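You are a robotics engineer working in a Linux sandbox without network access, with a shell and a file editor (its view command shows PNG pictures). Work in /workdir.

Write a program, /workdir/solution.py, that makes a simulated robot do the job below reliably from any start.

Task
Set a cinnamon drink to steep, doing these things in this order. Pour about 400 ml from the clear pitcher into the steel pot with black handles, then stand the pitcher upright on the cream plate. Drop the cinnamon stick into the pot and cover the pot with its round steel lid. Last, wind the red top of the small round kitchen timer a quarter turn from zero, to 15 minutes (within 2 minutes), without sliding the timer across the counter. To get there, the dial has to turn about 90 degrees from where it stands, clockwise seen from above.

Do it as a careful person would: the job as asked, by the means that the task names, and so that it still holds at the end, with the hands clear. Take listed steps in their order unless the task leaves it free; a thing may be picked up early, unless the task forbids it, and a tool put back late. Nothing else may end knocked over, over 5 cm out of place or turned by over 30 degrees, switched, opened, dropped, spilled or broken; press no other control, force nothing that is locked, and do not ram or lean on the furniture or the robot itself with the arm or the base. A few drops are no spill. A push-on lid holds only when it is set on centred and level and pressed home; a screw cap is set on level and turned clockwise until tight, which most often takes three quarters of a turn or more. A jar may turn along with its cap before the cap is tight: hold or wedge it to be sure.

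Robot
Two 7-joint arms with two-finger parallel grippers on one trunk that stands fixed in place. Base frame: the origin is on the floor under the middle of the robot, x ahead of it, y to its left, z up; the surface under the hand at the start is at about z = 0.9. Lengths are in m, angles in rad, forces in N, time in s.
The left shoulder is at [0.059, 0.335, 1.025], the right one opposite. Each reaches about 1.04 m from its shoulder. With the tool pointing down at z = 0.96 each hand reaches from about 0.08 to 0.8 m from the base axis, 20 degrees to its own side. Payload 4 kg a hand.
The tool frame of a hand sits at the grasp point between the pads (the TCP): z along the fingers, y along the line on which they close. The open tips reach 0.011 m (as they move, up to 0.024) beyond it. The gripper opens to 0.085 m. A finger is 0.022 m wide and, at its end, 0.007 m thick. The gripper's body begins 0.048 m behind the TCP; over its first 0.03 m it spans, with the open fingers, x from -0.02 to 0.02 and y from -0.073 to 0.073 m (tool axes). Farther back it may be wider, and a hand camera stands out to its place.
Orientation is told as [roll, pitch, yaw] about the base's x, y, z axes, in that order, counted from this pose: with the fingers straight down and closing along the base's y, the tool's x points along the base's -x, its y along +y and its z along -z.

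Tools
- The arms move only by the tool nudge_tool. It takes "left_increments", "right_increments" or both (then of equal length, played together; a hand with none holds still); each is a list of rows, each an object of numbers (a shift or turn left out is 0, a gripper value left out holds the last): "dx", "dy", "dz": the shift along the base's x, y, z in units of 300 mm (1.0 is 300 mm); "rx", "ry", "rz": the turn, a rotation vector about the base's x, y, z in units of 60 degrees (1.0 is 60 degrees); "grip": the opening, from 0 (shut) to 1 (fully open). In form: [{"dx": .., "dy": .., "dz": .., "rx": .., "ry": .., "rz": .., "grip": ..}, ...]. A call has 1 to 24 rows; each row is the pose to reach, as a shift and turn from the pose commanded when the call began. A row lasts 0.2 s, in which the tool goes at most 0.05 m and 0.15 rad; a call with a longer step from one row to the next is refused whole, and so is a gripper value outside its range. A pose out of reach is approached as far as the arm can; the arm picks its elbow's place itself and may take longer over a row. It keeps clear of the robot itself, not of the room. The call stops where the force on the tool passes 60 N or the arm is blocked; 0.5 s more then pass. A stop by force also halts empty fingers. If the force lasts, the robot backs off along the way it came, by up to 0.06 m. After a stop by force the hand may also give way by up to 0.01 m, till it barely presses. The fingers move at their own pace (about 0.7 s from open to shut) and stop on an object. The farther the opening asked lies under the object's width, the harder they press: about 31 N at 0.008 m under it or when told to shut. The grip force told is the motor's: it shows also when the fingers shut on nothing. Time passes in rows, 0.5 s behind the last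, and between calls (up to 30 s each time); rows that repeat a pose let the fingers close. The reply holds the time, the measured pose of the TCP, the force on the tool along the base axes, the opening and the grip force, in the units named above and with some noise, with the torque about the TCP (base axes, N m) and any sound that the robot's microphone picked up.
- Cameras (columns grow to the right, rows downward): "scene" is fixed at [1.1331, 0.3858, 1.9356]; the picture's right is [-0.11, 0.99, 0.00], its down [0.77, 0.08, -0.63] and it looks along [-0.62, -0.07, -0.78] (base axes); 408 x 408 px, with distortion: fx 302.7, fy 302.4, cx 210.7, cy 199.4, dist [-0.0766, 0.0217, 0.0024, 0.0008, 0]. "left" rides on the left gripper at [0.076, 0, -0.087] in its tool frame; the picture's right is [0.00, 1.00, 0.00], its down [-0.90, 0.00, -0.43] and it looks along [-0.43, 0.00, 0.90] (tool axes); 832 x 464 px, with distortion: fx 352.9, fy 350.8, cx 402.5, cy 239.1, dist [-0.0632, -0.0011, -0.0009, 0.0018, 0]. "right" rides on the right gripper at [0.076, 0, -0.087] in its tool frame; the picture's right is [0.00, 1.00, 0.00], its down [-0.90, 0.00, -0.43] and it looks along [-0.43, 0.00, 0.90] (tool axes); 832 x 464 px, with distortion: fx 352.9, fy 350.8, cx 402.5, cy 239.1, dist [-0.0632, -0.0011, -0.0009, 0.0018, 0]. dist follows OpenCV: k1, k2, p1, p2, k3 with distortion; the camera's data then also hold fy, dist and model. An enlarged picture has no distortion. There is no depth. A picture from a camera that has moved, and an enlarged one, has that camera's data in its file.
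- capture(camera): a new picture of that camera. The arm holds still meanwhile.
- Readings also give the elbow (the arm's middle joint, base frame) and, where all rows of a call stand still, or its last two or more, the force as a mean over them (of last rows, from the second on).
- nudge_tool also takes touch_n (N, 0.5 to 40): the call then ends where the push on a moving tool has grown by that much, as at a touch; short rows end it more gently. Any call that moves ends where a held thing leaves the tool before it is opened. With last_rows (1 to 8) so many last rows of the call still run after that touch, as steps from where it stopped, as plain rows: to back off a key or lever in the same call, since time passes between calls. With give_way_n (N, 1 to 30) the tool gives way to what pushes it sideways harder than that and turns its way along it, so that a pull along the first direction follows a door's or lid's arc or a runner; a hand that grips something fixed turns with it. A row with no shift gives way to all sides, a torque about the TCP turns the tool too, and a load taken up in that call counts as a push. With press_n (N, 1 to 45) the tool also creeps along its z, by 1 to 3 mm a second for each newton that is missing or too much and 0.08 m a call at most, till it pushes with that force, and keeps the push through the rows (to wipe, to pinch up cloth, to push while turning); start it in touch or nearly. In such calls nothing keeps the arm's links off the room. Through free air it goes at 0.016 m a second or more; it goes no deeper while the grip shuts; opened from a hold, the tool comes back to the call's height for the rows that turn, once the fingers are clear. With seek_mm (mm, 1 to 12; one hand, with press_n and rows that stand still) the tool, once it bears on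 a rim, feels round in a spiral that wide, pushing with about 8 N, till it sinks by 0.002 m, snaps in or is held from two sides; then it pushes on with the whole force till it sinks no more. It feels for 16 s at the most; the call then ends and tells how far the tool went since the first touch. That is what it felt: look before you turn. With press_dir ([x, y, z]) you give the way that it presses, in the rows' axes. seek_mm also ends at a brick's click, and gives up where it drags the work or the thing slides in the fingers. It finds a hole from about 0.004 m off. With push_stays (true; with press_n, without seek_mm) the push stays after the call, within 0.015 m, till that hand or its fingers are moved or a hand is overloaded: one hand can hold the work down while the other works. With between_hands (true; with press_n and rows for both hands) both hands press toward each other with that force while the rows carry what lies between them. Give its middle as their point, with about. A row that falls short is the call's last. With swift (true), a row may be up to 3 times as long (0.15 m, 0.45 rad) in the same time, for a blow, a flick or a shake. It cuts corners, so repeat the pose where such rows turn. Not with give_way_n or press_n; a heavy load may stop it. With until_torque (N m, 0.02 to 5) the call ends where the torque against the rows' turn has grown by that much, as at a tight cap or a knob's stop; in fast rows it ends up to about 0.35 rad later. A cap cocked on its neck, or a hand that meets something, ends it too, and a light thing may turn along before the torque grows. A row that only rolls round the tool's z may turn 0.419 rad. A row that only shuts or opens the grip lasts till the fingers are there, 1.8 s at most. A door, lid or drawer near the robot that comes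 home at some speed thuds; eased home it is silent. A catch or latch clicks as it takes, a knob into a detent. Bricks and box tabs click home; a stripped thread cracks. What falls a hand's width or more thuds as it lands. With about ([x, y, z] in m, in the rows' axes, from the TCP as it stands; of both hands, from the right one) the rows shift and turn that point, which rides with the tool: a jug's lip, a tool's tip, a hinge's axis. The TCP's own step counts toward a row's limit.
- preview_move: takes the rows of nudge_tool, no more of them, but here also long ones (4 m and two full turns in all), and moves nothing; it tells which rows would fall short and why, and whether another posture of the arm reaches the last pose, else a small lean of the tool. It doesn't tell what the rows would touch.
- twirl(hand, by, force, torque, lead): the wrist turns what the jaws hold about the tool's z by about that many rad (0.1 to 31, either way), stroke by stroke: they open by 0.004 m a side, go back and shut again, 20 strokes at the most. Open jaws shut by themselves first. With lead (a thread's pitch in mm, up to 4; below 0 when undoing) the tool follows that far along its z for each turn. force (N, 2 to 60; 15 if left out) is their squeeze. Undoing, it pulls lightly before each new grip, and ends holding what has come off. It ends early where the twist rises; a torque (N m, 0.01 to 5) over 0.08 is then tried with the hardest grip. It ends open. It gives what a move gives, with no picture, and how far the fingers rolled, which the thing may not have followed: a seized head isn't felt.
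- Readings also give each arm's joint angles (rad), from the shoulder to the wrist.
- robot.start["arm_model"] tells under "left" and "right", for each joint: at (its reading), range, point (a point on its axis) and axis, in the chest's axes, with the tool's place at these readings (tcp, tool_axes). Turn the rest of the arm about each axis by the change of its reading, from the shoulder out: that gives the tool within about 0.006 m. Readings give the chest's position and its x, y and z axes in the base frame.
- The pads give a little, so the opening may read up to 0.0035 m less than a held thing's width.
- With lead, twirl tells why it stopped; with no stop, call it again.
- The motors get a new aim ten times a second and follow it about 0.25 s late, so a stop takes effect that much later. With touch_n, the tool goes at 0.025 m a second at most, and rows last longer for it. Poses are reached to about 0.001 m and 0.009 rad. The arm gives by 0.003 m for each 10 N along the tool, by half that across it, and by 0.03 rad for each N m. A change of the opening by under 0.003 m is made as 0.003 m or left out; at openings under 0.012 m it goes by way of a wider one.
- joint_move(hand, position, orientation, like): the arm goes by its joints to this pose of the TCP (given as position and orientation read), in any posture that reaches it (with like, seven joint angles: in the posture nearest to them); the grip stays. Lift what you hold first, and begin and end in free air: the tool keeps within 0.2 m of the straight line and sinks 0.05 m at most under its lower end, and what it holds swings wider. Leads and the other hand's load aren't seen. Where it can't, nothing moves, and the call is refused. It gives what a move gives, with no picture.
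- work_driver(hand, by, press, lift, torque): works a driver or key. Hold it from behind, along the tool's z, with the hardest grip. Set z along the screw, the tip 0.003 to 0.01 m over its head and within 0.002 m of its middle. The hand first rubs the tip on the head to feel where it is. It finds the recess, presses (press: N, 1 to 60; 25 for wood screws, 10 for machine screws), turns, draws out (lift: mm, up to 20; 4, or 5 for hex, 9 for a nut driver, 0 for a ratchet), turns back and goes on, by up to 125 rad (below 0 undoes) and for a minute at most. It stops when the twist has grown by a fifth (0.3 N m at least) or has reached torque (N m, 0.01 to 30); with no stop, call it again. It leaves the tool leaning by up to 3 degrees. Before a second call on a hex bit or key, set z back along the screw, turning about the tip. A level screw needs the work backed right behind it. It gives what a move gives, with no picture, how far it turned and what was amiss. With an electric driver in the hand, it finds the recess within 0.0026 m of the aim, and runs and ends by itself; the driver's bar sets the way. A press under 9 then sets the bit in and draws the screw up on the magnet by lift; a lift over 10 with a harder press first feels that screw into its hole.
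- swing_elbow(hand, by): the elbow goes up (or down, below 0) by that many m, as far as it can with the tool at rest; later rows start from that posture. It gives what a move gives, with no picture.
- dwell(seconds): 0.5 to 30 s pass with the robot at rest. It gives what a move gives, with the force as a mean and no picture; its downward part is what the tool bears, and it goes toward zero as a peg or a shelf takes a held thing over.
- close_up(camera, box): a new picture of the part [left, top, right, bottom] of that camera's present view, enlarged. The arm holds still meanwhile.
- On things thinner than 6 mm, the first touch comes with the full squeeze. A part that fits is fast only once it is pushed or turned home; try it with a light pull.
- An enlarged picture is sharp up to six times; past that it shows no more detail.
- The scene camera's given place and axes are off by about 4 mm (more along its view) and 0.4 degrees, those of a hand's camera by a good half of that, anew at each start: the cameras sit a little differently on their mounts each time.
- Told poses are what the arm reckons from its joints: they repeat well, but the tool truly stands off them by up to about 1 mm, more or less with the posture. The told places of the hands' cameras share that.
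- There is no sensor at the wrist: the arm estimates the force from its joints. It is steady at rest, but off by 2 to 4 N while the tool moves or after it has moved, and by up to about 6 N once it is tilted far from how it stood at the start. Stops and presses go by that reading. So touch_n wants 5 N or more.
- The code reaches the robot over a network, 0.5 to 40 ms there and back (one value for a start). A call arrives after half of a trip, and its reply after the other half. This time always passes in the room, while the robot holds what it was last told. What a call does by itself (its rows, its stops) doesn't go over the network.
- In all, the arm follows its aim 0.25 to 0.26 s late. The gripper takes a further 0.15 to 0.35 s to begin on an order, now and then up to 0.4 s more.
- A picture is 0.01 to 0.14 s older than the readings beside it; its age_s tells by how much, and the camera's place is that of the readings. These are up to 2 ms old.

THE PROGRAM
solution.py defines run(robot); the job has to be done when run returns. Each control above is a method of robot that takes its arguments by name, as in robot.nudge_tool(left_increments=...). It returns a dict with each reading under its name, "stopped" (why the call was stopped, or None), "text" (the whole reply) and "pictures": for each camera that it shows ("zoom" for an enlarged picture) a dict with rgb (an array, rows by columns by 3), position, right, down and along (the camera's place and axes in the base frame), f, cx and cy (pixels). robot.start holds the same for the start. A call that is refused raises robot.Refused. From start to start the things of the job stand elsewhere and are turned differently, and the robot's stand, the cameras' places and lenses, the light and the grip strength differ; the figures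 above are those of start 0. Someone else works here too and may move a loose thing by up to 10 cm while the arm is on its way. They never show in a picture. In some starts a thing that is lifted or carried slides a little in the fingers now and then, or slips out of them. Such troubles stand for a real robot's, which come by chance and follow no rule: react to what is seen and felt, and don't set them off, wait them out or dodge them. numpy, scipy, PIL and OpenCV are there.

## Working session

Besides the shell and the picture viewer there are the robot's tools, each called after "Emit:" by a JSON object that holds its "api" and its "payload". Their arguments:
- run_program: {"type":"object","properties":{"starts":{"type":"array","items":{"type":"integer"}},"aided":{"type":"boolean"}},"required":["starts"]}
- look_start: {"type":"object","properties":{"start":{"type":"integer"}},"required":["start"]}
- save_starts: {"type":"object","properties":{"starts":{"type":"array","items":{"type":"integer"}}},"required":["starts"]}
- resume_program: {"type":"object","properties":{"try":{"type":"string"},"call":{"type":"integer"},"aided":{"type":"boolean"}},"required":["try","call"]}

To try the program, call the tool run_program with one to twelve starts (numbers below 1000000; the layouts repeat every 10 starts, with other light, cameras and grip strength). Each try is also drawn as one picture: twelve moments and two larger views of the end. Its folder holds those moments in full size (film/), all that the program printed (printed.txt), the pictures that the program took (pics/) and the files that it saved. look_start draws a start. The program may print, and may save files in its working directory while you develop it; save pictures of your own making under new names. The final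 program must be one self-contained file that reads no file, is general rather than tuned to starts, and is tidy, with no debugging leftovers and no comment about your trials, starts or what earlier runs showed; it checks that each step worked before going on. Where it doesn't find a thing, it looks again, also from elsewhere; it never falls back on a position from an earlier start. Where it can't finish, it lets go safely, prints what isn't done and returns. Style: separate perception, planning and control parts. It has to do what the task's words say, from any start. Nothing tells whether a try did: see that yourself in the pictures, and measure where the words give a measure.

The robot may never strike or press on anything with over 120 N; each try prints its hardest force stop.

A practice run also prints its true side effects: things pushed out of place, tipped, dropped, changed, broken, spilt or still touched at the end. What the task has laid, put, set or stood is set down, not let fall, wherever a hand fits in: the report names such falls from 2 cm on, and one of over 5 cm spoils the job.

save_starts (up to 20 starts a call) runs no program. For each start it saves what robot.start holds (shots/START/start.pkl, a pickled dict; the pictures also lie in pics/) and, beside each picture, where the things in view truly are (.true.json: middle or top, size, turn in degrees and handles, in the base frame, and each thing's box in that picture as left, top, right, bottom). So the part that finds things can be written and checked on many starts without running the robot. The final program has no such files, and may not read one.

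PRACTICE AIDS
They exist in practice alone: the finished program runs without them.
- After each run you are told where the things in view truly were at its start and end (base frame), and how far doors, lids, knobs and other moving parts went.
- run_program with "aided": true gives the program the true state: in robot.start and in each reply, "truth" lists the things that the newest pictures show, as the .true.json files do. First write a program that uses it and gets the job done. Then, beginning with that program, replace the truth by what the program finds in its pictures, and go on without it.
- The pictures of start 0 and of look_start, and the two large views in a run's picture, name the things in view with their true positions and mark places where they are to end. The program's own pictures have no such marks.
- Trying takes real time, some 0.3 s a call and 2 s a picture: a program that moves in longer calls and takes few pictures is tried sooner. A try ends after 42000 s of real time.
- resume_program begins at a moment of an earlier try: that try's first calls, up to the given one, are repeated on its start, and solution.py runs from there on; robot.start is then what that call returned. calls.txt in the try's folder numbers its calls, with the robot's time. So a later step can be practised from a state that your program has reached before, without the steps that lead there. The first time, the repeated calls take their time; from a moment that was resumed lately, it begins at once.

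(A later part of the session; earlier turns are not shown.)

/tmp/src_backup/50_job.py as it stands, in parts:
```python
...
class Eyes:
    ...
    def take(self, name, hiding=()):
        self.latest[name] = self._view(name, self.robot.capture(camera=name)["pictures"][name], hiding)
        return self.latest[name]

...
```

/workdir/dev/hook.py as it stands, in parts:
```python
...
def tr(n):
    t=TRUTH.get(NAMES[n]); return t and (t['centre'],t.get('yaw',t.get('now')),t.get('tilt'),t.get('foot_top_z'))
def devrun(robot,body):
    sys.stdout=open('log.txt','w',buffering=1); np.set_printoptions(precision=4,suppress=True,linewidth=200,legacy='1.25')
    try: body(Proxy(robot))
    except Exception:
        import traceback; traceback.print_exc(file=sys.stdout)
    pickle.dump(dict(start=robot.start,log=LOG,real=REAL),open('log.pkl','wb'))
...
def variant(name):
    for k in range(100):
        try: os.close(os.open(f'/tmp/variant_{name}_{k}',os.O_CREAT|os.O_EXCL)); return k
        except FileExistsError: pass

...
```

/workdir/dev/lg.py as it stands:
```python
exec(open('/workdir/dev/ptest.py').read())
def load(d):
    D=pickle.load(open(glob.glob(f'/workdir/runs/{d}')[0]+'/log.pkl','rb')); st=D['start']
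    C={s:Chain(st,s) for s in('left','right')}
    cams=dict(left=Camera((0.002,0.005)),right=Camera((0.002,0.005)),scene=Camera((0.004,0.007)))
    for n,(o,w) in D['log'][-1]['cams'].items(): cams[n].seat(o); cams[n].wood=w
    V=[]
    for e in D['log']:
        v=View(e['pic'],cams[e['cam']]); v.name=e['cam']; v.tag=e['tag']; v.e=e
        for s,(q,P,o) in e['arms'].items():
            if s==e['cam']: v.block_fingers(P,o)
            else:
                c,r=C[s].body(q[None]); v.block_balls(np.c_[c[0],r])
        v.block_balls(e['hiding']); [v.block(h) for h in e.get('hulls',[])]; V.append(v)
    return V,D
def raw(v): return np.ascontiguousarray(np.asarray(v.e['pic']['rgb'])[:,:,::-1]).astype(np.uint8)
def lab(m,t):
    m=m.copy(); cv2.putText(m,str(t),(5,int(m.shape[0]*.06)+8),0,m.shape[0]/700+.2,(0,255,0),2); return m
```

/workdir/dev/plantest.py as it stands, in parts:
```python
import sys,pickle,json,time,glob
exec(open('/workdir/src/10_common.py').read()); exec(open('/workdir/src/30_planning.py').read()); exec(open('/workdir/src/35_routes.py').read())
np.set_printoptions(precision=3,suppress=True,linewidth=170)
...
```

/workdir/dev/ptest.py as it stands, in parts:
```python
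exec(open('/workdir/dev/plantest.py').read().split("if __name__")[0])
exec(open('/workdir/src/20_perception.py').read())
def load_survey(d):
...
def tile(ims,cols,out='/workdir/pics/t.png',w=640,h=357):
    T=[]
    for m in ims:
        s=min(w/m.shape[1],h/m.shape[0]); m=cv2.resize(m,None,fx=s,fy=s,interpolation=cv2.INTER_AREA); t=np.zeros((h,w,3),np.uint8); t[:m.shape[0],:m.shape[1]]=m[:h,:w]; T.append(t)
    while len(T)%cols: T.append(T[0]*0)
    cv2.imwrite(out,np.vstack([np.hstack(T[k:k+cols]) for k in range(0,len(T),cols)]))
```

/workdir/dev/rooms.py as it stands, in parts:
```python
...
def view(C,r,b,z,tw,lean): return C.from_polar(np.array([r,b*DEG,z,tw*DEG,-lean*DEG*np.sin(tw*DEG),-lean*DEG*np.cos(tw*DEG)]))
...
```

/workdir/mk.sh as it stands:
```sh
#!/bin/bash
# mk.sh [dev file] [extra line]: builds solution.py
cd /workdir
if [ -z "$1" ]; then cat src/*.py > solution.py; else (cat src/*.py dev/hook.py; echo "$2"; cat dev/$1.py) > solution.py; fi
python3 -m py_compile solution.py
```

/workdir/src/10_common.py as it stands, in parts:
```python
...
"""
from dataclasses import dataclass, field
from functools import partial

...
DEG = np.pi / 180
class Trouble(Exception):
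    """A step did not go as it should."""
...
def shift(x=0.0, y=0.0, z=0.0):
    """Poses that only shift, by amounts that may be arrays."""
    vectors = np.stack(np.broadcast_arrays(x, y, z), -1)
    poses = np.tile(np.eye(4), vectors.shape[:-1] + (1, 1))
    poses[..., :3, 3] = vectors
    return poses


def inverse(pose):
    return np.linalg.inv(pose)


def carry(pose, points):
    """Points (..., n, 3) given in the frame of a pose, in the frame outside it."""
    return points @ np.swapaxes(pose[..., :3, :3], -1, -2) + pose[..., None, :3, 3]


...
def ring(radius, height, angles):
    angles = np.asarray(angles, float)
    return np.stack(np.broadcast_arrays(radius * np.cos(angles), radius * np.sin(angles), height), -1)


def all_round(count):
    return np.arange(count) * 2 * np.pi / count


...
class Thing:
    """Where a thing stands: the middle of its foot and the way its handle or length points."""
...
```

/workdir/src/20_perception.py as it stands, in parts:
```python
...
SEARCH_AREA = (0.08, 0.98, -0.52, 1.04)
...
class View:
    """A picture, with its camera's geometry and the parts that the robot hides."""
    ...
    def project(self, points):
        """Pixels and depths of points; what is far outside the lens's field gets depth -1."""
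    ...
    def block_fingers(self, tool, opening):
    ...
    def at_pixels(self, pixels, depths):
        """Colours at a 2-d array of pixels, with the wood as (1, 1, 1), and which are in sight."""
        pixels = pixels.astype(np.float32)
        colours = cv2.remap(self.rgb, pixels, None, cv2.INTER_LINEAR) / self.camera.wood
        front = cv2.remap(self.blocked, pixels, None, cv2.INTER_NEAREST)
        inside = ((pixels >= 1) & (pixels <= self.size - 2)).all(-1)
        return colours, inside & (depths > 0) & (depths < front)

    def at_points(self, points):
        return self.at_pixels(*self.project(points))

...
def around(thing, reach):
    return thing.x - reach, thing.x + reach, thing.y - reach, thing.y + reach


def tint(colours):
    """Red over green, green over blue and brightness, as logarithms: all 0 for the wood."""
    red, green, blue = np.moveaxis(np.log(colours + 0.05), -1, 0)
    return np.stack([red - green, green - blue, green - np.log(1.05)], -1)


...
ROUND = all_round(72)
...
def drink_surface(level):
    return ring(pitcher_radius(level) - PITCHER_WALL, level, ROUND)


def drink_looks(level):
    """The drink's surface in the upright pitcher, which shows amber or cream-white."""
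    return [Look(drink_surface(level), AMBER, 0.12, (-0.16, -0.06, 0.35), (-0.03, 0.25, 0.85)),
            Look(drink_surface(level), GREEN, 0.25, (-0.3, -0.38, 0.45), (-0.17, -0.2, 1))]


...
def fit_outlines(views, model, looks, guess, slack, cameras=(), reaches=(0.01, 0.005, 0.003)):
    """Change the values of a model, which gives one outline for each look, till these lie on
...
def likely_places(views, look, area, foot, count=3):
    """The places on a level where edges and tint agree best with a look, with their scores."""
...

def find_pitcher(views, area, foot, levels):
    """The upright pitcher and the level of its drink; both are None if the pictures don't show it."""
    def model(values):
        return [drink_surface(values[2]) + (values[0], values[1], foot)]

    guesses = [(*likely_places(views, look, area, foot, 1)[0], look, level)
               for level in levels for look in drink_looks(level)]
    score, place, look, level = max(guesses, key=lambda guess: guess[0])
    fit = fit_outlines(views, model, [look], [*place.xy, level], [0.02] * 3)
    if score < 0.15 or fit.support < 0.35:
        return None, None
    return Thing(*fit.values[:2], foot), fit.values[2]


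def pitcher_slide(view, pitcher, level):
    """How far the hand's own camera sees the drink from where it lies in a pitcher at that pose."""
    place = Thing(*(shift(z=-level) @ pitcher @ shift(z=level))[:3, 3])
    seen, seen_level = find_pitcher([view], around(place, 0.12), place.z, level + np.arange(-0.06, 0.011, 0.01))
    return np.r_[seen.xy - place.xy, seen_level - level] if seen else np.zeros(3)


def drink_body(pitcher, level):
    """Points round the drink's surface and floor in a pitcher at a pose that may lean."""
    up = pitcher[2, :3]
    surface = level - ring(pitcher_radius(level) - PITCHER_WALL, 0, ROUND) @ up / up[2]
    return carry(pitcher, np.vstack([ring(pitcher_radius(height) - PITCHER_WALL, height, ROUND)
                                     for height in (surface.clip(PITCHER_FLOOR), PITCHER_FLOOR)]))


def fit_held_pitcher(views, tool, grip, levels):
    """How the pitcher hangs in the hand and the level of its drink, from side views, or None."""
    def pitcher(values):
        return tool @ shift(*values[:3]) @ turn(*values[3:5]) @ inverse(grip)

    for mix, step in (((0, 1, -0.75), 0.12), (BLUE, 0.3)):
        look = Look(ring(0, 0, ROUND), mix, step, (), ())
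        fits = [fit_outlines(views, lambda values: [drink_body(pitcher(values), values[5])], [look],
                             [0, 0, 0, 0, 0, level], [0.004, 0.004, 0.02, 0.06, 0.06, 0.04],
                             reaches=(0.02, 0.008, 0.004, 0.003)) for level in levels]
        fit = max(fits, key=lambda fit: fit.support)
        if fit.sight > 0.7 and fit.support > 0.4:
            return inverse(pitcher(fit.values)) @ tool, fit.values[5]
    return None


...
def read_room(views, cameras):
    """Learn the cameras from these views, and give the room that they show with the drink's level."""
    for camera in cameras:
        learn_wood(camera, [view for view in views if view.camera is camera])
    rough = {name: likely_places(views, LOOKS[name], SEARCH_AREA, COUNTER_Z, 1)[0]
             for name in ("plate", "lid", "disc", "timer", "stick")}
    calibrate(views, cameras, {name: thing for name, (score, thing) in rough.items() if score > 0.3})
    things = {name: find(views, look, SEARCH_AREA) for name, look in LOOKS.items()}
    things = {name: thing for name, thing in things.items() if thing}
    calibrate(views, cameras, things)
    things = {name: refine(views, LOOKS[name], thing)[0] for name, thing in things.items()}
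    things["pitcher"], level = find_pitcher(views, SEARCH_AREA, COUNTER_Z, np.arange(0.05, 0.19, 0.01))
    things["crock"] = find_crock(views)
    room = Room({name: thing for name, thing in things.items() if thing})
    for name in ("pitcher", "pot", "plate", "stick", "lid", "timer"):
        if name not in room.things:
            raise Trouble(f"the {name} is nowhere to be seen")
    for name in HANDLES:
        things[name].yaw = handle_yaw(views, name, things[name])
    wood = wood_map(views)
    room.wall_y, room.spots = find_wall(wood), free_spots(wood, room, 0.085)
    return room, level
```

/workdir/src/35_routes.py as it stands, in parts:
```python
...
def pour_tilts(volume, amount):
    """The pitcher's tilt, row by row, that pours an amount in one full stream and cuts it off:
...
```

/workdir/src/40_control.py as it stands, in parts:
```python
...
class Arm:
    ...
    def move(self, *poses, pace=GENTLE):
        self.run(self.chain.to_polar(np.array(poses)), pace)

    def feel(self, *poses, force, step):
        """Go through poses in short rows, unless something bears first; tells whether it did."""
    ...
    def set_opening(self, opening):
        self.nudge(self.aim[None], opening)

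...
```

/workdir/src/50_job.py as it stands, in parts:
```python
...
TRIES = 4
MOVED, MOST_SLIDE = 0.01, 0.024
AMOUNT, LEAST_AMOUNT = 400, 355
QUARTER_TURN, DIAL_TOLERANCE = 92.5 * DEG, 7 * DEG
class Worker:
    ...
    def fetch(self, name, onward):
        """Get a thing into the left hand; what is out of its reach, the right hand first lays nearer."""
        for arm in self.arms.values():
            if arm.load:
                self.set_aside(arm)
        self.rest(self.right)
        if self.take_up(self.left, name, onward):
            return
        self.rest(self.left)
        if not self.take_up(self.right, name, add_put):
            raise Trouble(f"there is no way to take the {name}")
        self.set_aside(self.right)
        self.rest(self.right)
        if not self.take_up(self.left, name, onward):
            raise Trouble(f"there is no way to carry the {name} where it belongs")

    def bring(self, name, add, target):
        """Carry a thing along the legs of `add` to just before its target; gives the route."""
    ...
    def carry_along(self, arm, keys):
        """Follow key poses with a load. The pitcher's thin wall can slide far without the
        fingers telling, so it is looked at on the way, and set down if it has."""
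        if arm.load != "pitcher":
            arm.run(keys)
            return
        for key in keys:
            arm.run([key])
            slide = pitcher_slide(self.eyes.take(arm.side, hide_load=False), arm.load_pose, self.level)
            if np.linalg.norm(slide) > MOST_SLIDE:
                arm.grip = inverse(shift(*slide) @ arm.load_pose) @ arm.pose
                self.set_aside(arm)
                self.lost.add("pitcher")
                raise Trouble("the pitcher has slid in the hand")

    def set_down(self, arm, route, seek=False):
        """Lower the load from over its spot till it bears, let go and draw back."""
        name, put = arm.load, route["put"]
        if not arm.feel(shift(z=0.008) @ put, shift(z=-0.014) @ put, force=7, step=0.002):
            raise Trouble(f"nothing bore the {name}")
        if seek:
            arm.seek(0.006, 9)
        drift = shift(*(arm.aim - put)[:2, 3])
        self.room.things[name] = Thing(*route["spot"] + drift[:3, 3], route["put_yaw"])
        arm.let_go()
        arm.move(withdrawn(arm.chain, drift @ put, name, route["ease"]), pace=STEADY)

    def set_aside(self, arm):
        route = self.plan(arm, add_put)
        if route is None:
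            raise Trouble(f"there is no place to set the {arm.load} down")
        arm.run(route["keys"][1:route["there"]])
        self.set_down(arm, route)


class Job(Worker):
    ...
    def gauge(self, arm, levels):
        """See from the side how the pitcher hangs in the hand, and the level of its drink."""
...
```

```bash
cd /workdir; cat > /tmp/a.py <<'E'
exec(open('/workdir/dev/lg.py').read())
ims=[]
for d in ('019_start17','019_start8','021_start28','021_start29'):
    V,D=load(d)
    for v in V:
        if v.name=='left' and 'loads' in v.e and v.e['loads']['left'][0]=='pitcher':
            q,T,o=v.e['arms']['left']; P=T@inverse(v.e['loads']['left'][1]); level=v.e['level']
            w=View(v.e['pic'],v.camera); w.block_fingers(T,o)
            place = Thing(*(shift(z=-level) @ P @ shift(z=level))[:3, 3])
            g=[(*likely_places([w], look, around(place,.12), place.z, 1)[0], k, l) for l in level+np.arange(-.06,.011,.01) for k,look in enumerate(drink_looks(l))]
            print(d,[(round(float(a[0]),2),a[2],round(a[3]-level,3)) for a in sorted(g,key=lambda a:-a[0])[:5]])
            c,_=w.at_pixels(np.stack(np.meshgrid(np.arange(832),np.arange(464)),-1),np.ones((464,832)))
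            m=(np.clip((c@AMBER-0.3)*200,0,255)).astype(np.uint8); m=cv2.cvtColor(m,cv2.COLOR_GRAY2BGR)
            px,_=w.project(carry(place.pose,drink_surface(level)))
            r=raw(v)
            for p in px[::2]: cv2.circle(r,(int(p[0]),int(p[1])),1,(0,255,0),-1)
            ims+=[lab(r,d),m]
            print('  tint',tint(w.at_points(carry(place.pose,ring(.03,level,all_round(6)))[None])[0][0]).round(2).tolist())
tile(ims,4,w=480,h=268)
E
python3 /tmp/a.py
```

```text
019_start17 [(0.27, 0, np.float64(-0.04)), (0.26, 0, np.float64(-0.05)), (0.26, 0, np.float64(-0.03)), (0.25, 0, np.float64(-0.06)), (0.23, 0, np.float64(-0.02))]
  tint [[-0.14, -0.13, 0.47], [-0.09, 0.07, 0.54], [-0.11, 0.05, 0.6], [-0.15, -0.14, 0.53], [-0.14, -0.13, 0.49], [-0.13, -0.14, 0.34]]
019_start8 [(0.58, 0, np.float64(-0.05)), (0.58, 0, np.float64(-0.04)), (0.55, 0, np.float64(-0.06)), (0.49, 0, np.float64(-0.03)), (0.45, 0, np.float64(-0.01))]
  tint [[-0.09, 0.07, 0.61], [-0.1, 0.06, 0.67], [-0.1, 0.07, 0.66], [-0.1, 0.08, 0.6], [-0.11, 0.02, 0.51], [-0.13, -0.03, 0.53]]
021_start28 [(0.57, 0, np.float64(-0.04)), (0.56, 0, np.float64(-0.05)), (0.51, 0, np.float64(-0.03)), (0.5, 0, np.float64(-0.06)), (0.41, 0, np.float64(-0.01))]
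  tint [[-0.1, 0.05, 0.61], [-0.11, 0.06, 0.65], [-0.11, 0.04, 0.66], [-0.1, 0.07, 0.59], [-0.12, -0.02, 0.56], [-0.16, -0.17, 0.51]]
021_start29 [(0.53, 0, np.float64(-0.03)), (0.49, 0, np.float64(-0.04)), (0.49, 0, np.float64(-0.02)), (0.42, 0, np.float64(0.0)), (0.42, 0, np.float64(-0.05))]
  tint [[-0.13, -0.04, 0.37], [-0.09, 0.06, 0.57], [-0.1, 0.07, 0.57], [-0.12, 0.01, 0.44], [-0.11, 0.03, 0.35], [-0.11, 0.03, 0.38]]
```

View /workdir/pics/t.png

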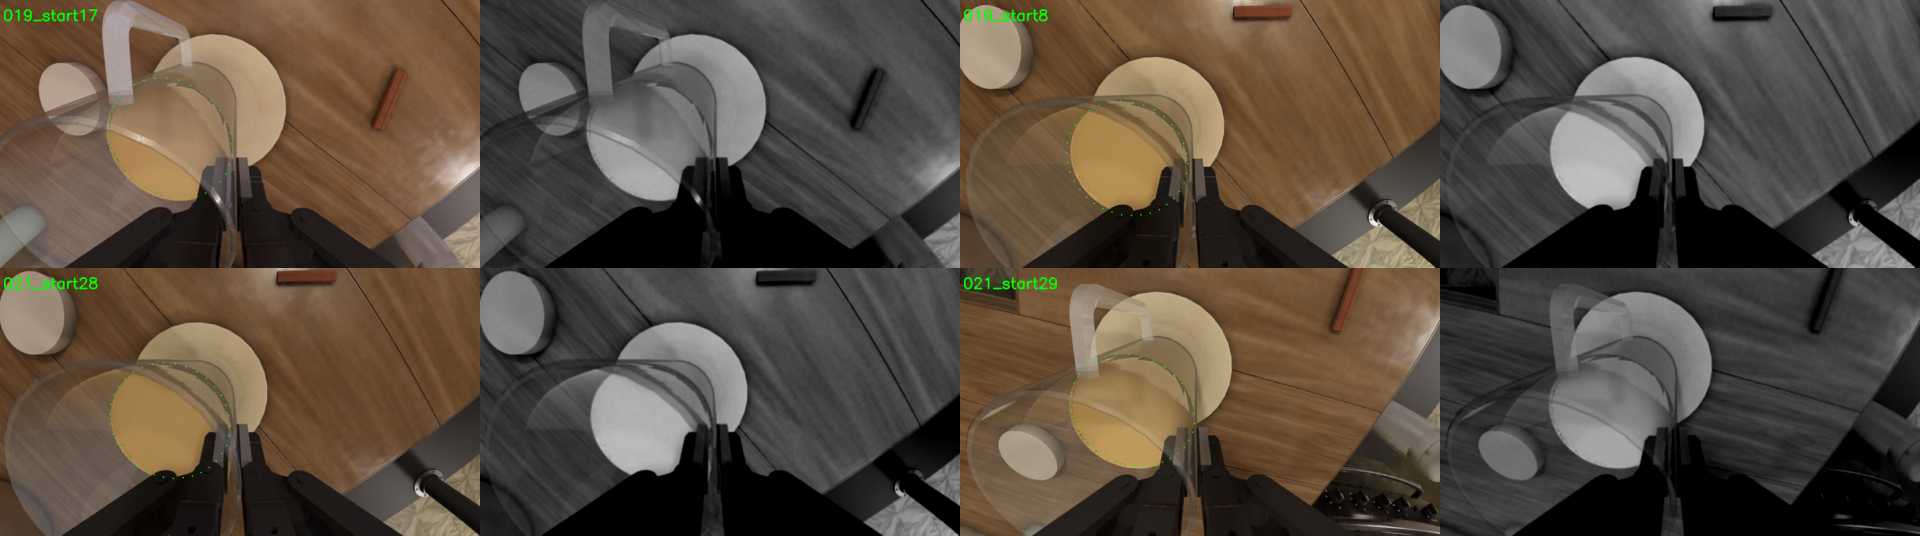

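```bash
cd /workdir; python3 - <<'E'
p='src/20_perception.py'; s=open(p).read()
old=s[s.index('def find_pitcher(views, area'):s.index('def drink_body(')]
new='''def find_pitcher(views):
    """The upright pitcher and the level of its drink; both are None if the pictures don't show it."""
    def model(values):
        return [drink_surface(values[2]) + (values[0], values[1], COUNTER_Z)]

    guesses = [(*likely_places(views, look, SEARCH_AREA, COUNTER_Z, 1)[0], look, level)
               for level in np.arange(0.05, 0.19, 0.01) for look in drink_looks(level)]
    score, place, look, level = max(guesses, key=lambda guess: guess[0])
    fit = fit_outlines(views, model, [look], [*place.xy, level], [0.02] * 3)
    if score < 0.15 or fit.support < 0.35:
        return None, None
    return Thing(*fit.values[:2]), fit.values[2]


def drink_astray(view, pitcher, level):
    """The angle by which a camera sees the drink off the place that it has in a pitcher at this
    pose; 0 if it doesn't see it."""
    middle = (pitcher @ shift(z=level))[:3, 3]
    guesses = [likely_places([view], look, around(Thing(*middle), 0.12), middle[2] - level - sink, 1)[0]
               for sink in (0, 0.025, 0.05) for look in drink_looks(level)]
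    score, seen = max(guesses, key=lambda guess: guess[0])
    a, b = np.array([middle, (seen.x, seen.y, seen.z + level)]) - view.eye
    return np.arctan2(np.linalg.norm(np.cross(a, b)), a @ b) if score > 0.2 else 0.0


'''
s=s.replace(old,new)
s=s.replace('find_pitcher(views, SEARCH_AREA, COUNTER_Z, np.arange(0.05, 0.19, 0.01))','find_pitcher(views)')
open(p,'w').write(s)
p='src/50_job.py'; s=open(p).read()
old=s[s.index('            slide = pitcher_slide('):s.index('                self.set_aside(arm)\n                self.lost.add("pitcher")')]
s=s.replace(old,'''            if drink_astray(self.eyes.take(arm.side, hide_load=False), arm.load_pose, self.level) > 7 * DEG:
                arm.grip = shift(z=RIM_GRIP_DEPTH + FINGER_REACH) @ arm.grip
''')
s=s.replace('MOVED, MOST_SLIDE = 0.01, 0.024\n','MOVED = 0.01\n')
s=s.replace('''        if not arm.feel(shift(z=0.008) @ put, shift(z=-0.014) @ put, force=7, step=0.002):
            raise Trouble(f"nothing bore the {name}")
''','''        if not any(arm.feel(*shift(z=heights) @ put, force=7, step=0.002) for heights in ([0.008, -0.014], [-0.05])):
            raise Trouble(f"nothing bore the {name}")
''')
open(p,'w').write(s)
E
cat > /tmp/a.py <<'E'
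exec(open('/workdir/dev/lg.py').read())
import time
for d in sorted(glob.glob('/workdir/runs/01[69]_*')+glob.glob('/workdir/runs/02[01]_*')):
    d=d.split('/')[-1]
    try: V,D=load(d)
    except Exception as e: print(d,e); continue
    for v in V:
        if v.name=='left' and 'loads' in v.e and v.e['loads']['left'][0]=='pitcher':
            q,T,o=v.e['arms']['left']; P=T@inverse(v.e['loads']['left'][1])
            w=View(v.e['pic'],v.camera); w.block_fingers(T,o); t0=time.time()
            print(d,v.tag,np.round(drink_astray(w,P,v.e['level'])/DEG,1),round(time.time()-t0,2))
E
python3 /tmp/a.py; grep -n "def set_down" -A14 src/50_job.py
```

```text
019_start1 confirm left plate 2.0 0.02
019_start17 confirm left plate 5.0 0.03
019_start2 confirm left plate 3.8 0.02
019_start4 confirm left plate 2.6 0.02
019_start5 confirm left plate 1.3 0.02
019_start6 confirm left plate 2.7 0.03
019_start8 confirm left plate 3.5 0.02
019_start9 confirm left plate 2.7 0.02
021_start20 confirm left plate 3.6 0.02
021_start22 confirm left plate 1.2 0.02
021_start24 confirm left plate 2.4 0.02
021_start25 confirm left plate 1.9 0.02
021_start27 confirm left plate 1.8 0.02
021_start28 confirm left plate 3.6 0.02
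021_start29 confirm left plate 3.7 0.02
189:    def set_down(self, arm, route, seek=False):
190-        """Lower the load from over its spot till it bears, let go and draw back."""
191-        name, put = arm.load, route["put"]
192-        if not any(arm.feel(*shift(z=heights) @ put, force=7, step=0.002) for heights in ([0.008, -0.014], [-0.05])):
193-            raise Trouble(f"nothing bore the {name}")
194-        if seek:
195-            arm.seek(0.006, 9)
196-        drift = shift(*(arm.aim - put)[:2, 3])
197-        self.room.things[name] = Thing(*route["spot"] + drift[:3, 3], route["put_yaw"])
198-        arm.let_go()
199-        arm.move(withdrawn(arm.chain, drift @ put, name, route["ease"]), pace=STEADY)
200-
201-    def set_aside(self, arm):
202-        route = self.plan(arm, add_put)
203-        if route is None:
```

```bash
cd /workdir; python3 - <<'E'
p='src/20_perception.py'; s=open(p).read()
a=s.index('def drink_astray('); b=s.index('def drink_body(')
s=s[:a]+s[b:]
new='''def drink_astray(view, pitcher, level):
    """The angle by which a camera sees the drink's surface off the place that it has in a pitcher
    at this pose; 0 if it doesn't see it."""
    surface = drink_body(pitcher, level)[:len(ROUND)]
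    middle = surface.mean(0)
    guesses = [likely_places([view], replace(look, outline=surface - middle), around(Thing(*middle), 0.13),
                             middle[2] - sink, 1)[0] for sink in (0, 0.025, 0.05) for look in drink_looks(level)]
    score, seen = max(guesses, key=lambda guess: guess[0])
    a, b = np.array([middle, (seen.x, seen.y, seen.z)]) - view.eye
    return np.arctan2(np.linalg.norm(np.cross(a, b)), a @ b) if score > 0.2 else 0.0


def fit_held_pitcher('''
s=s.replace('def fit_held_pitcher(',new,1)
open(p,'w').write(s)
p='src/10_common.py'; s=open(p).read()
s=s.replace('from dataclasses import dataclass, field\n','from dataclasses import dataclass, field, replace\n')
open(p,'w').write(s)
E
python3 /tmp/a.py | awk '{printf "%s ", $5}'; echo
cat >> dev/hook.py <<'E'
_da=drink_astray
def drink_astray(v,P,l):
    r=_da(v,P,l); print('       astray %.1f tilt %.0f views %d true %s'%(r/DEG,np.arccos(min(P[2,2],1))/DEG,len(LOG),tr('pitcher'))); return r
E
cat > dev/x_slip.py <<'E'
def dry_pour(self):
    arm=self.left; tilts=pour_tilts(875,400)-SAG
    if not arm.load: self.fetch('pitcher',partial(add_pour,tilts=tilts))
    if not hasattr(self,'slipped'):
        self.slipped=1; k=variant('slip')
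        h=[0.04,0.046,0.032,0.043][k%4]; arm.move(shift(z=h-LIFT)@arm.aim); nm,arm.load=arm.load,None
        arm.set_opening(0.013); arm.set_opening(0); arm.load=nm; print('slipped from',h,arm.opening)
    self.bring('pitcher',partial(add_put,onto='plate'),'plate'); self.gauge(arm,np.linspace(0.06,self.level,4))
Job.pour=dry_pour
def run(robot): devrun(robot,_run)
E
rm -f /tmp/variant_slip_*; ./mk.sh x_slip
```

```text
2.3 4.9 3.6 3.2 2.1 2.6 3.5 3.2 3.5 0.9 3.6 0.4 0.9 4.2 3.7 
```

Emit:
{"api": "run_program", "payload": {"starts": [21,20,24,25], "aided": true}}

```text
start 21: the program ran to its end; ended at 309 s after 187 calls; force stops 0; side effects: none; picture: runs/028_start21/film.png
truly, at the start (base frame, m): plastic pitcher middle [0.255, 0.314, 1.0], turned 78.0 degrees; steel pot middle [0.34, 0.665, 0.954], turned -117.0 degrees; plastic plate middle [0.588, 0.112, 0.909], turned -161.0 degrees; cinnamon stick middle [0.279, 0.061, 0.905], turned 119.0 degrees; steel pot lid middle [0.49, -0.209, 0.919], turned 163.0 degrees; dial middle [0.4, -0.011, 0.948], turned to 0.0 degrees (shut 0.0, open 355.0); kitchen timer middle [0.4, -0.011, 0.917], turned -137.0 degrees
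truly, at the end (base frame, m): plastic pitcher middle [0.569, 0.118, 1.005], turned -26.0 degrees; steel pot middle [0.346, 0.664, 0.954], turned -119.0 degrees; plastic plate middle [0.588, 0.112, 0.909], turned -161.0 degrees; steel pot lid middle [0.345, 0.662, 1.023], turned -99.0 degrees; dial middle [0.401, -0.011, 0.948], turned to 92.1 degrees (shut 0.0, open 355.0); kitchen timer middle [0.401, -0.011, 0.917], turned -138.0 degrees
truly, parts that move: dial turns from 0 (shut) to 355 (open) degrees: 0 at the start, 0 to 93.5 on the way, 92.1 at the end; front right burner knob turns from 0 (shut) to 160 (open) degrees: -0 at the start, -0 to -0 on the way, -0 at the end

start 20: the program ran to its end; ended at 206 s after 127 calls; force stops 0; side effects: none; picture: runs/028_start20/film.png
truly, at the start (base frame, m): plastic pitcher middle [0.318, 0.234, 1.0], turned 180.0 degrees; steel pot middle [0.565, 0.729, 0.954], turned 164.0 degrees; plastic plate middle [0.603, 0.283, 0.909], turned -4.0 degrees; cinnamon stick middle [0.541, 0.087, 0.905], turned -7.0 degrees; steel pot lid middle [0.551, -0.123, 0.919], turned -175.0 degrees; dial middle [0.28, -0.058, 0.948], turned to 0.0 degrees (shut 0.0, open 355.0); kitchen timer middle [0.28, -0.058, 0.917], turned 164.0 degrees
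truly, at the end (base frame, m): plastic pitcher middle [0.618, 0.274, 1.005], turned 151.0 degrees; steel pot middle [0.565, 0.729, 0.954], turned 164.0 degrees; plastic plate middle [0.603, 0.283, 0.909], turned -4.0 degrees; steel pot lid middle [0.567, 0.728, 1.023], turned -95.0 degrees; dial middle [0.28, -0.058, 0.948], turned to 88.4 degrees (shut 0.0, open 355.0); kitchen timer middle [0.28, -0.058, 0.917], turned 163.0 degrees
truly, parts that move: dial turns from 0 (shut) to 355 (open) degrees: 0 at the start, 0 to 89.9 on the way, 88.4 at the end; front right burner knob turns from 0 (shut) to 160 (open) degrees: -0 at the start, -0 to -0 on the way, -0 at the end

start 24: the program ran to its end; ended at 284 s after 179 calls; force stops 0; side effects: none; picture: runs/028_start24/film.png
truly, at the start (base frame, m): plastic pitcher middle [0.419, 0.339, 1.0], turned -137.0 degrees; steel pot middle [0.546, 0.831, 0.954], turned 90.0 degrees; plastic plate middle [0.653, 0.399, 0.909], turned 5.0 degrees; cinnamon stick middle [0.603, 0.231, 0.905], turned -163.0 degrees; steel pot lid middle [0.52, -0.05, 0.919], turned 107.0 degrees; dial middle [0.368, 0.162, 0.948], turned to 0.0 degrees (shut 0.0, open 355.0); kitchen timer middle [0.368, 0.162, 0.917], turned -83.0 degrees
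truly, at the end (base frame, m): plastic pitcher middle [0.667, 0.382, 1.005], turned 135.0 degrees; steel pot middle [0.546, 0.831, 0.954], turned 90.0 degrees; plastic plate middle [0.653, 0.399, 0.909], turned 5.0 degrees; steel pot lid middle [0.546, 0.831, 1.023], turned -170.0 degrees; dial middle [0.368, 0.162, 0.948], turned to 88.7 degrees (shut 0.0, open 355.0); kitchen timer middle [0.368, 0.162, 0.917], turned -84.0 degrees
truly, parts that move: dial turns from 0 (shut) to 355 (open) degrees: 0 at the start, 0 to 90.7 on the way, 88.7 at the end; front right burner knob turns from 0 (shut) to 160 (open) degrees: -0 at the start, -0 to -0 on the way, -0 at the end

start 25: the program ran to its end; ended at 133 s after 66 calls; force stops 0; side effects: spilled 69 ml or g; something was spilt; picture: runs/028_start25/film.png
truly, at the start (base frame, m): plastic pitcher middle [0.485, 0.336, 1.0], turned -91.0 degrees; steel pot middle [0.606, 0.673, 0.954], turned -115.0 degrees; plastic plate middle [0.746, 0.26, 0.909], turned 0.0 degrees; cinnamon stick middle [0.321, 0.125, 0.905], turned -64.0 degrees; steel pot lid middle [0.654, -0.199, 0.919], turned -167.0 degrees; dial middle [0.421, -0.109, 0.948], turned to 0.0 degrees (shut 0.0, open 355.0); kitchen timer middle [0.421, -0.109, 0.917], turned -99.0 degrees
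truly, at the end (base frame, m): plastic pitcher middle [0.354, 0.085, 1.005], turned 83.0 degrees; steel pot middle [0.606, 0.673, 0.954], turned -115.0 degrees; plastic plate middle [0.746, 0.26, 0.909], turned 0.0 degrees; cinnamon stick middle [0.297, 0.13, 0.905], turned -93.0 degrees; steel pot lid middle [0.654, -0.199, 0.919], turned -167.0 degrees; dial middle [0.421, -0.109, 0.948], turned to 0.0 degrees (shut 0.0, open 355.0); kitchen timer middle [0.421, -0.109, 0.917], turned -99.0 degrees
truly, parts that move: dial turns from 0 (shut) to 355 (open) degrees: 0 at the start, 0 to 0 on the way, 0 at the end
```

```bash
cd /workdir; cat runs/028_start25/log.txt | cut -c1-260; echo; for s in 21 20 24; do echo == $s; grep -v "^ *!! nudge_tool stopped in row [0-9]* (.* hand): the force on the tool changed" runs/028_start$s/log.txt | cut -c1-200 | head -32; done
```

```text
  17.2-  58.9 look_around  
   0.0-  58.9 survey  level 0.1193 wall 0.905 spots 220 pot(0.6043 0.6714 0.900 y66) plate(0.7447 0.2602 0.900 y-0) lid(0.6540 -0.1987 0.900 y-0) disc(0.8674 0.4340 0.900 y-0) timer(0.4208 -0.1090 0.900 y-0) stick(0.3202 0.1248 0.900 y116) pitcher(0.4842 0.317
Done: find the things
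  76.4-  76.4 confirm left pitcher True (0.4850 0.3170 0.900 y81) views17 true ([0.485, 0.336, 1.0], -91.0, 0, [0.9, 1.1])
  58.9-  76.4 come_to left pitcher True lean 0 ar -110 side 1 cost 2.58
  76.4-  80.0 feel  touched False z-end -0.0004 F [ 1.5 -0.3 -1.3] op 0.03
  76.4-  81.2 close_on left pitcher op 0.0061 gf 43.7 F [-1.1  0.5 -1.2]
slipped from 0.04 0.0057
   !! nudge_tool stopped in row 4 (left hand): the force on the tool changed by as much as was asked; the commanded pose now lies on the row's line, as far along as the tool got []
  88.5-  89.8 feel  touched True z-end 0.0499 F [-2.5  3.2 -0.1] op 0.0065
  88.5-  91.9 set_down left 
  85.2-  91.9 set_aside left 
  94.9- 132.6 look_around  
  94.9- 132.6 confirm left pitcher False (0.3564 0.1011 0.900 y252) views31 true ([0.354, 0.085, 1.005], 83.0, 6, [0.899, 1.111])
  91.9- 132.6 come_to left pitcher False lean 12 ar 60 side -1 cost 2.82
Trouble: there is no way to take the pitcher
 132.6- 132.6 recover  
Trouble: there is no way to take the pitcher
 132.6- 132.6 recover  
Trouble: there is no way to take the pitcher
 132.6- 132.6 recover  
Trouble: there is no way to take the pitcher
 132.6- 132.6 recover  
Not done: pour the drink
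Not done: stand the pitcher on the plate
Not done: drop the stick in
Not done: cover the pot
Not done: wind the timer

== 21
  18.6-  60.6 look_around  
   0.0-  60.6 survey  level 0.1187 wall 0.901 spots 271 pot(0.3387 0.6621 0.900 y63) plate(0.5873 0.1123 0.900 y0) lid(0.4921 -0.2086 0.900 y-0) disc(0.7677 0.3299 0.900 y0) timer(0.4000 -0.0117 0.900
Done: find the things
  78.6-  78.6 confirm left pitcher True (0.2587 0.3312 0.900 y249) views17 true ([0.255, 0.314, 1.0], 78.0, 0, [0.9, 1.1])
  60.6-  78.6 come_to left pitcher True lean 0 ar 40 side 1 cost 2.30
  78.6-  82.3 feel  touched False z-end 0.0000 F [-0.7 -0.9  1.7] op 0.0296
  78.6-  83.6 close_on left pitcher op 0.006 gf 28.1 F [-0.3  2.1  1. ]
slipped from 0.043 0.0057
       astray 7.2 tilt 1 views 18 true ([0.307, 0.287, 1.049], 62.0, 6, [0.94, 1.158])
  95.0-  99.8 feel  touched True z-end 0.0111 F [ 0.7 -0.5 -9.4] op 0.0068
  95.0- 103.1 set_down left 
  91.3- 103.1 set_aside left 
Trouble: the pitcher has slid in the hand
 103.1- 103.1 recover  
 103.1- 103.1 confirm left pitcher False (0.3931 0.1583 0.900 y213) views23 true ([0.38, 0.146, 1.0], 46.0, 0, [0.9, 1.1])
 106.8- 106.8 confirm left pitcher True (0.3936 0.1583 0.900 y213) views28 true ([0.38, 0.146, 1.0], 46.0, 0, [0.9, 1.1])
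 103.1- 106.8 come_to left pitcher True lean 0 ar 40 side 1 cost 2.43
 106.8- 110.5 feel  touched False z-end -0.0002 F [-0.8 -1.4  0.6] op 0.0304
 106.8- 111.6 close_on left pitcher op 0.006 gf 29.0 F [1.4 1.4 1.7]
       astray 1.2 tilt 1 views 29 true ([0.409, 0.136, 1.08], 39.0, 2, [0.977, 1.183])
       astray 1.2 tilt 7 views 30 true ([0.546, 0.112, 1.082], 2.0, 6, [0.973, 1.19])
       astray 0.7 tilt 8 views 31 true ([0.574, 0.107, 1.031], -6.0, 7, [0.921, 1.141])
 119.8- 119.8 confirm left plate True (0.5873 0.1123 0.900 y0) views36 true ([0.588, 0.112, 0.909], -161.0, 0, [0.9, 0.918])
 113.6- 119.8 bring pitcher plate cost 1.32 zmax 1.16 ease 0.13962634015954636
 119.8- 119.8 gauge left level 0.1175 poured 9 foot [0.6016 0.0999 0.9326] up [-0.0822  0.0855  0.9929] true ([0.574, 0.108, 1.031], -6.0, 7, [0.921, 1.141])
Done: pour the drink
       astray 1.8 tilt 7 views 41 true ([0.575, 0.109, 1.083], -9.0, 7, [0.973, 1.193])
       astray 0.7 tilt 7 views 42 true ([0.577, 0.113, 1.084], -23.0, 7, [0.976, 1.193])
       astray 2.0 tilt 8 views 43 true ([0.578, 0.112, 1.042], -26.0, 8, [0.932, 1.151])
 125.9- 125.9 confirm left plate True (0.5873 0.1123 0.900 y0) views48 true ([0.588, 0.112, 0.909], -161.0, 0, [0.9, 0.918])
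 119.8- 125.9 bring pitcher plate cost 1.50 zmax 1.16 ease 0.13962634015954636
 125.9- 130.9 feel  touched True z-end 0.0147 F [ 0.2 -0.2 -5.6] op 0.0057
== 20
  18.7-  60.0 look_around  
   0.0-  60.0 survey  level 0.1187 wall 0.905 spots 196 pot(0.5648 0.7276 0.900 y165) plate(0.6030 0.2828 0.900 y0) lid(0.5517 -0.1225 0.900 y0) disc(0.8194 0.5025 0.900 y-0) timer(0.2804 -0.0576 0.90
Done: find the things
  78.4-  78.4 confirm left pitcher True (0.2997 0.2345 0.900 y348) views17 true ([0.318, 0.234, 1.0], 180.0, 0, [0.9, 1.1])
  60.0-  78.4 come_to left pitcher True lean 0 ar -110 side 1 cost 2.93
  78.4-  81.9 feel  touched False z-end -0.0002 F [0.5 0.5 1.7] op 0.0297
  78.4-  83.2 close_on left pitcher op 0.0059 gf 21.9 F [0.1 0.6 2.4]
slipped from 0.032 0.0059
       astray 3.7 tilt 1 views 18 true ([0.361, 0.222, 1.057], 175.0, 3, [0.954, 1.161])
       astray 5.1 tilt 7 views 19 true ([0.578, 0.248, 1.059], 155.0, 4, [0.954, 1.165])
       astray 6.4 tilt 8 views 20 true ([0.622, 0.268, 1.009], 151.0, 4, [0.903, 1.115])
  95.1-  95.1 confirm left plate True (0.6030 0.2828 0.900 y0) views25 true ([0.603, 0.283, 0.909], -4.0, 0, [0.9, 0.918])
  88.8-  95.1 bring pitcher plate cost 1.27 zmax 1.16 ease 0.13962634015954636
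  95.1-  95.1 gauge left level 0.1188 poured -1 foot [0.6083 0.2718 0.9085] up [-0.0171  0.0575  0.9982] true ([0.622, 0.268, 1.009], 151.0, 4, [0.903, 1.115])
Done: pour the drink
       astray 2.7 tilt 3 views 30 true ([0.563, 0.276, 1.117], 151.0, 4, [1.012, 1.222])
       astray 2.2 tilt 1 views 31 true ([0.561, 0.279, 1.115], 151.0, 3, [1.012, 1.219])
       astray 2.1 tilt 0 views 32 true ([0.613, 0.272, 1.033], 151.0, 3, [0.929, 1.137])
 102.1- 102.1 confirm left plate True (0.6030 0.2828 0.900 y0) views37 true ([0.603, 0.283, 0.909], -4.0, 0, [0.9, 0.918])
  95.1- 102.1 bring pitcher plate cost 1.72 zmax 1.22 ease 0.0
 102.1- 106.8 feel  touched True z-end 0.0158 F [ 1.6 -0.4 -5.9] op 0.0076
 102.1- 109.9 set_down left 
 109.9- 109.9 confirm left pitcher True (0.6025 0.2853 0.904 y320) views42 true ([0.618, 0.274, 1.005], 151.0, 0, [0.905, 1.105])
Done: stand the pitcher on the plate
 109.9- 109.9 stick_is_in  False true ([0.541, 0.087, 0.905], -7.0, 0, [0.9, 0.91])
 114.9- 114.9 confirm left stick True (0.5405 0.0870 0.900 y173) views43 true ([0.541, 0.087, 0.905], -7.0, 0, [0.9, 0.91])
 109.9- 114.9 come_to left stick True lean 15 ar 180 side None cost 1.43
 114.9- 117.7 feel  touched False z-end -0.0016 F [-0.1  1.9  2.7] op 0.0403
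 114.9- 119.2 close_on left stick op 0.0151 gf 7.2 F [-0.5  1.7  2.1]
 128.1- 128.1 confirm left pot True (0.5648 0.7276 0.900 y165) views48 true ([0.565, 0.729, 0.954], 164.0, 0, [0.9, 1.008])
 109.9- 128.1 bring stick pot cost 0.94 zmax 1.07 ease 0.20943951023931956
 128.1- 133.2 feel  touched False z-end -0.0001 F [0.7 2.7 1.5] op 0.0151
== 24
  19.0-  60.4 look_around  
   0.0-  60.4 survey  level 0.1200 wall 0.957 spots 247 pot(0.5445 0.8315 0.900 y270) plate(0.6521 0.4001 0.900 y-0) lid(0.5191 -0.0494 0.900 y-0) disc(0.8679 0.5464 0.900 y-0) timer(0.3670 0.1630 0.9
Done: find the things
  77.7-  77.7 confirm left pitcher True (0.4049 0.3266 0.900 y36) views17 true ([0.419, 0.339, 1.0], -137.0, 0, [0.9, 1.1])
  60.4-  77.7 come_to left pitcher True lean 0 ar -110 side 1 cost 3.38
  77.7-  81.3 feel  touched False z-end -0.0003 F [-0.2  0.6 -0.7] op 0.0299
  77.7-  82.6 close_on left pitcher op 0.0058 gf 38.6 F [-1.5  2.  -0.9]
slipped from 0.046 0.0058
       astray 8.3 tilt 1 views 18 true ([0.463, 0.328, 1.036], -150.0, 9, [0.924, 1.147])
  91.2-  94.9 feel  touched True z-end 0.0219 F [-1.   0.4 -9.8] op 0.0061
  91.2-  97.5 set_down left 
  89.1-  97.5 set_aside left 
Trouble: the pitcher has slid in the hand
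  97.5-  97.5 recover  
  97.5- 134.5 look_around  
  97.5- 134.5 confirm left pitcher False (0.4246 0.2361 0.900 y9) views32 true ([0.443, 0.241, 1.0], -161.0, 0, [0.9, 1.1])
 139.4- 139.4 confirm left pitcher True (0.4256 0.2357 0.900 y9) views37 true ([0.443, 0.241, 1.0], -161.0, 0, [0.9, 1.1])
 134.5- 139.4 come_to left pitcher True lean 0 ar -85 side 1 cost 4.12
 139.4- 143.1 feel  touched False z-end -0.0008 F [ 0.3 -0.5  0.1] op 0.0299
 139.4- 144.4 close_on left pitcher op 0.0058 gf 38.1 F [-0.4  1.4  0.7]
       astray 0.8 tilt 1 views 38 true ([0.484, 0.255, 1.083], -169.0, 2, [0.981, 1.185])
       astray 1.9 tilt 7 views 39 true ([0.646, 0.359, 1.087], 144.0, 5, [0.979, 1.194])
       astray 1.6 tilt 8 views 40 true ([0.671, 0.384, 1.038], 133.0, 6, [0.928, 1.147])
 153.6- 153.6 confirm left plate True (0.6521 0.4001 0.900 y-0) views45 true ([0.653, 0.399, 0.909], 5.0, 0, [0.9, 0.918])
 146.1- 153.6 bring pitcher plate cost 1.74 zmax 1.16 ease 0.13962634015954636
 153.6- 153.6 gauge left level 0.1182 poured 14 foot [0.6693 0.3994 0.9367] up [-0.1101  0.0202  0.9937] true ([0.671, 0.385, 1.038], 133.0, 6, [0.929, 1.148])
Done: pour the drink
       astray 2.1 tilt 7 views 50 true ([0.673, 0.384, 1.088], 135.0, 6, [0.978, 1.198])
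       astray 1.9 tilt 8 views 51 true ([0.676, 0.384, 1.09], 135.0, 8, [0.979, 1.201])
       astray 3.1 tilt 8 views 52 true ([0.676, 0.384, 1.043], 136.0, 8, [0.931, 1.154])
 157.8- 157.8 confirm left plate True (0.6521 0.4001 0.900 y-0) views57 true ([0.653, 0.399, 0.909], 5.0, 0, [0.9, 0.918])
 153.6- 157.8 bring pitcher plate cost 1.38 zmax 1.16 ease 0.13962634015954636
```

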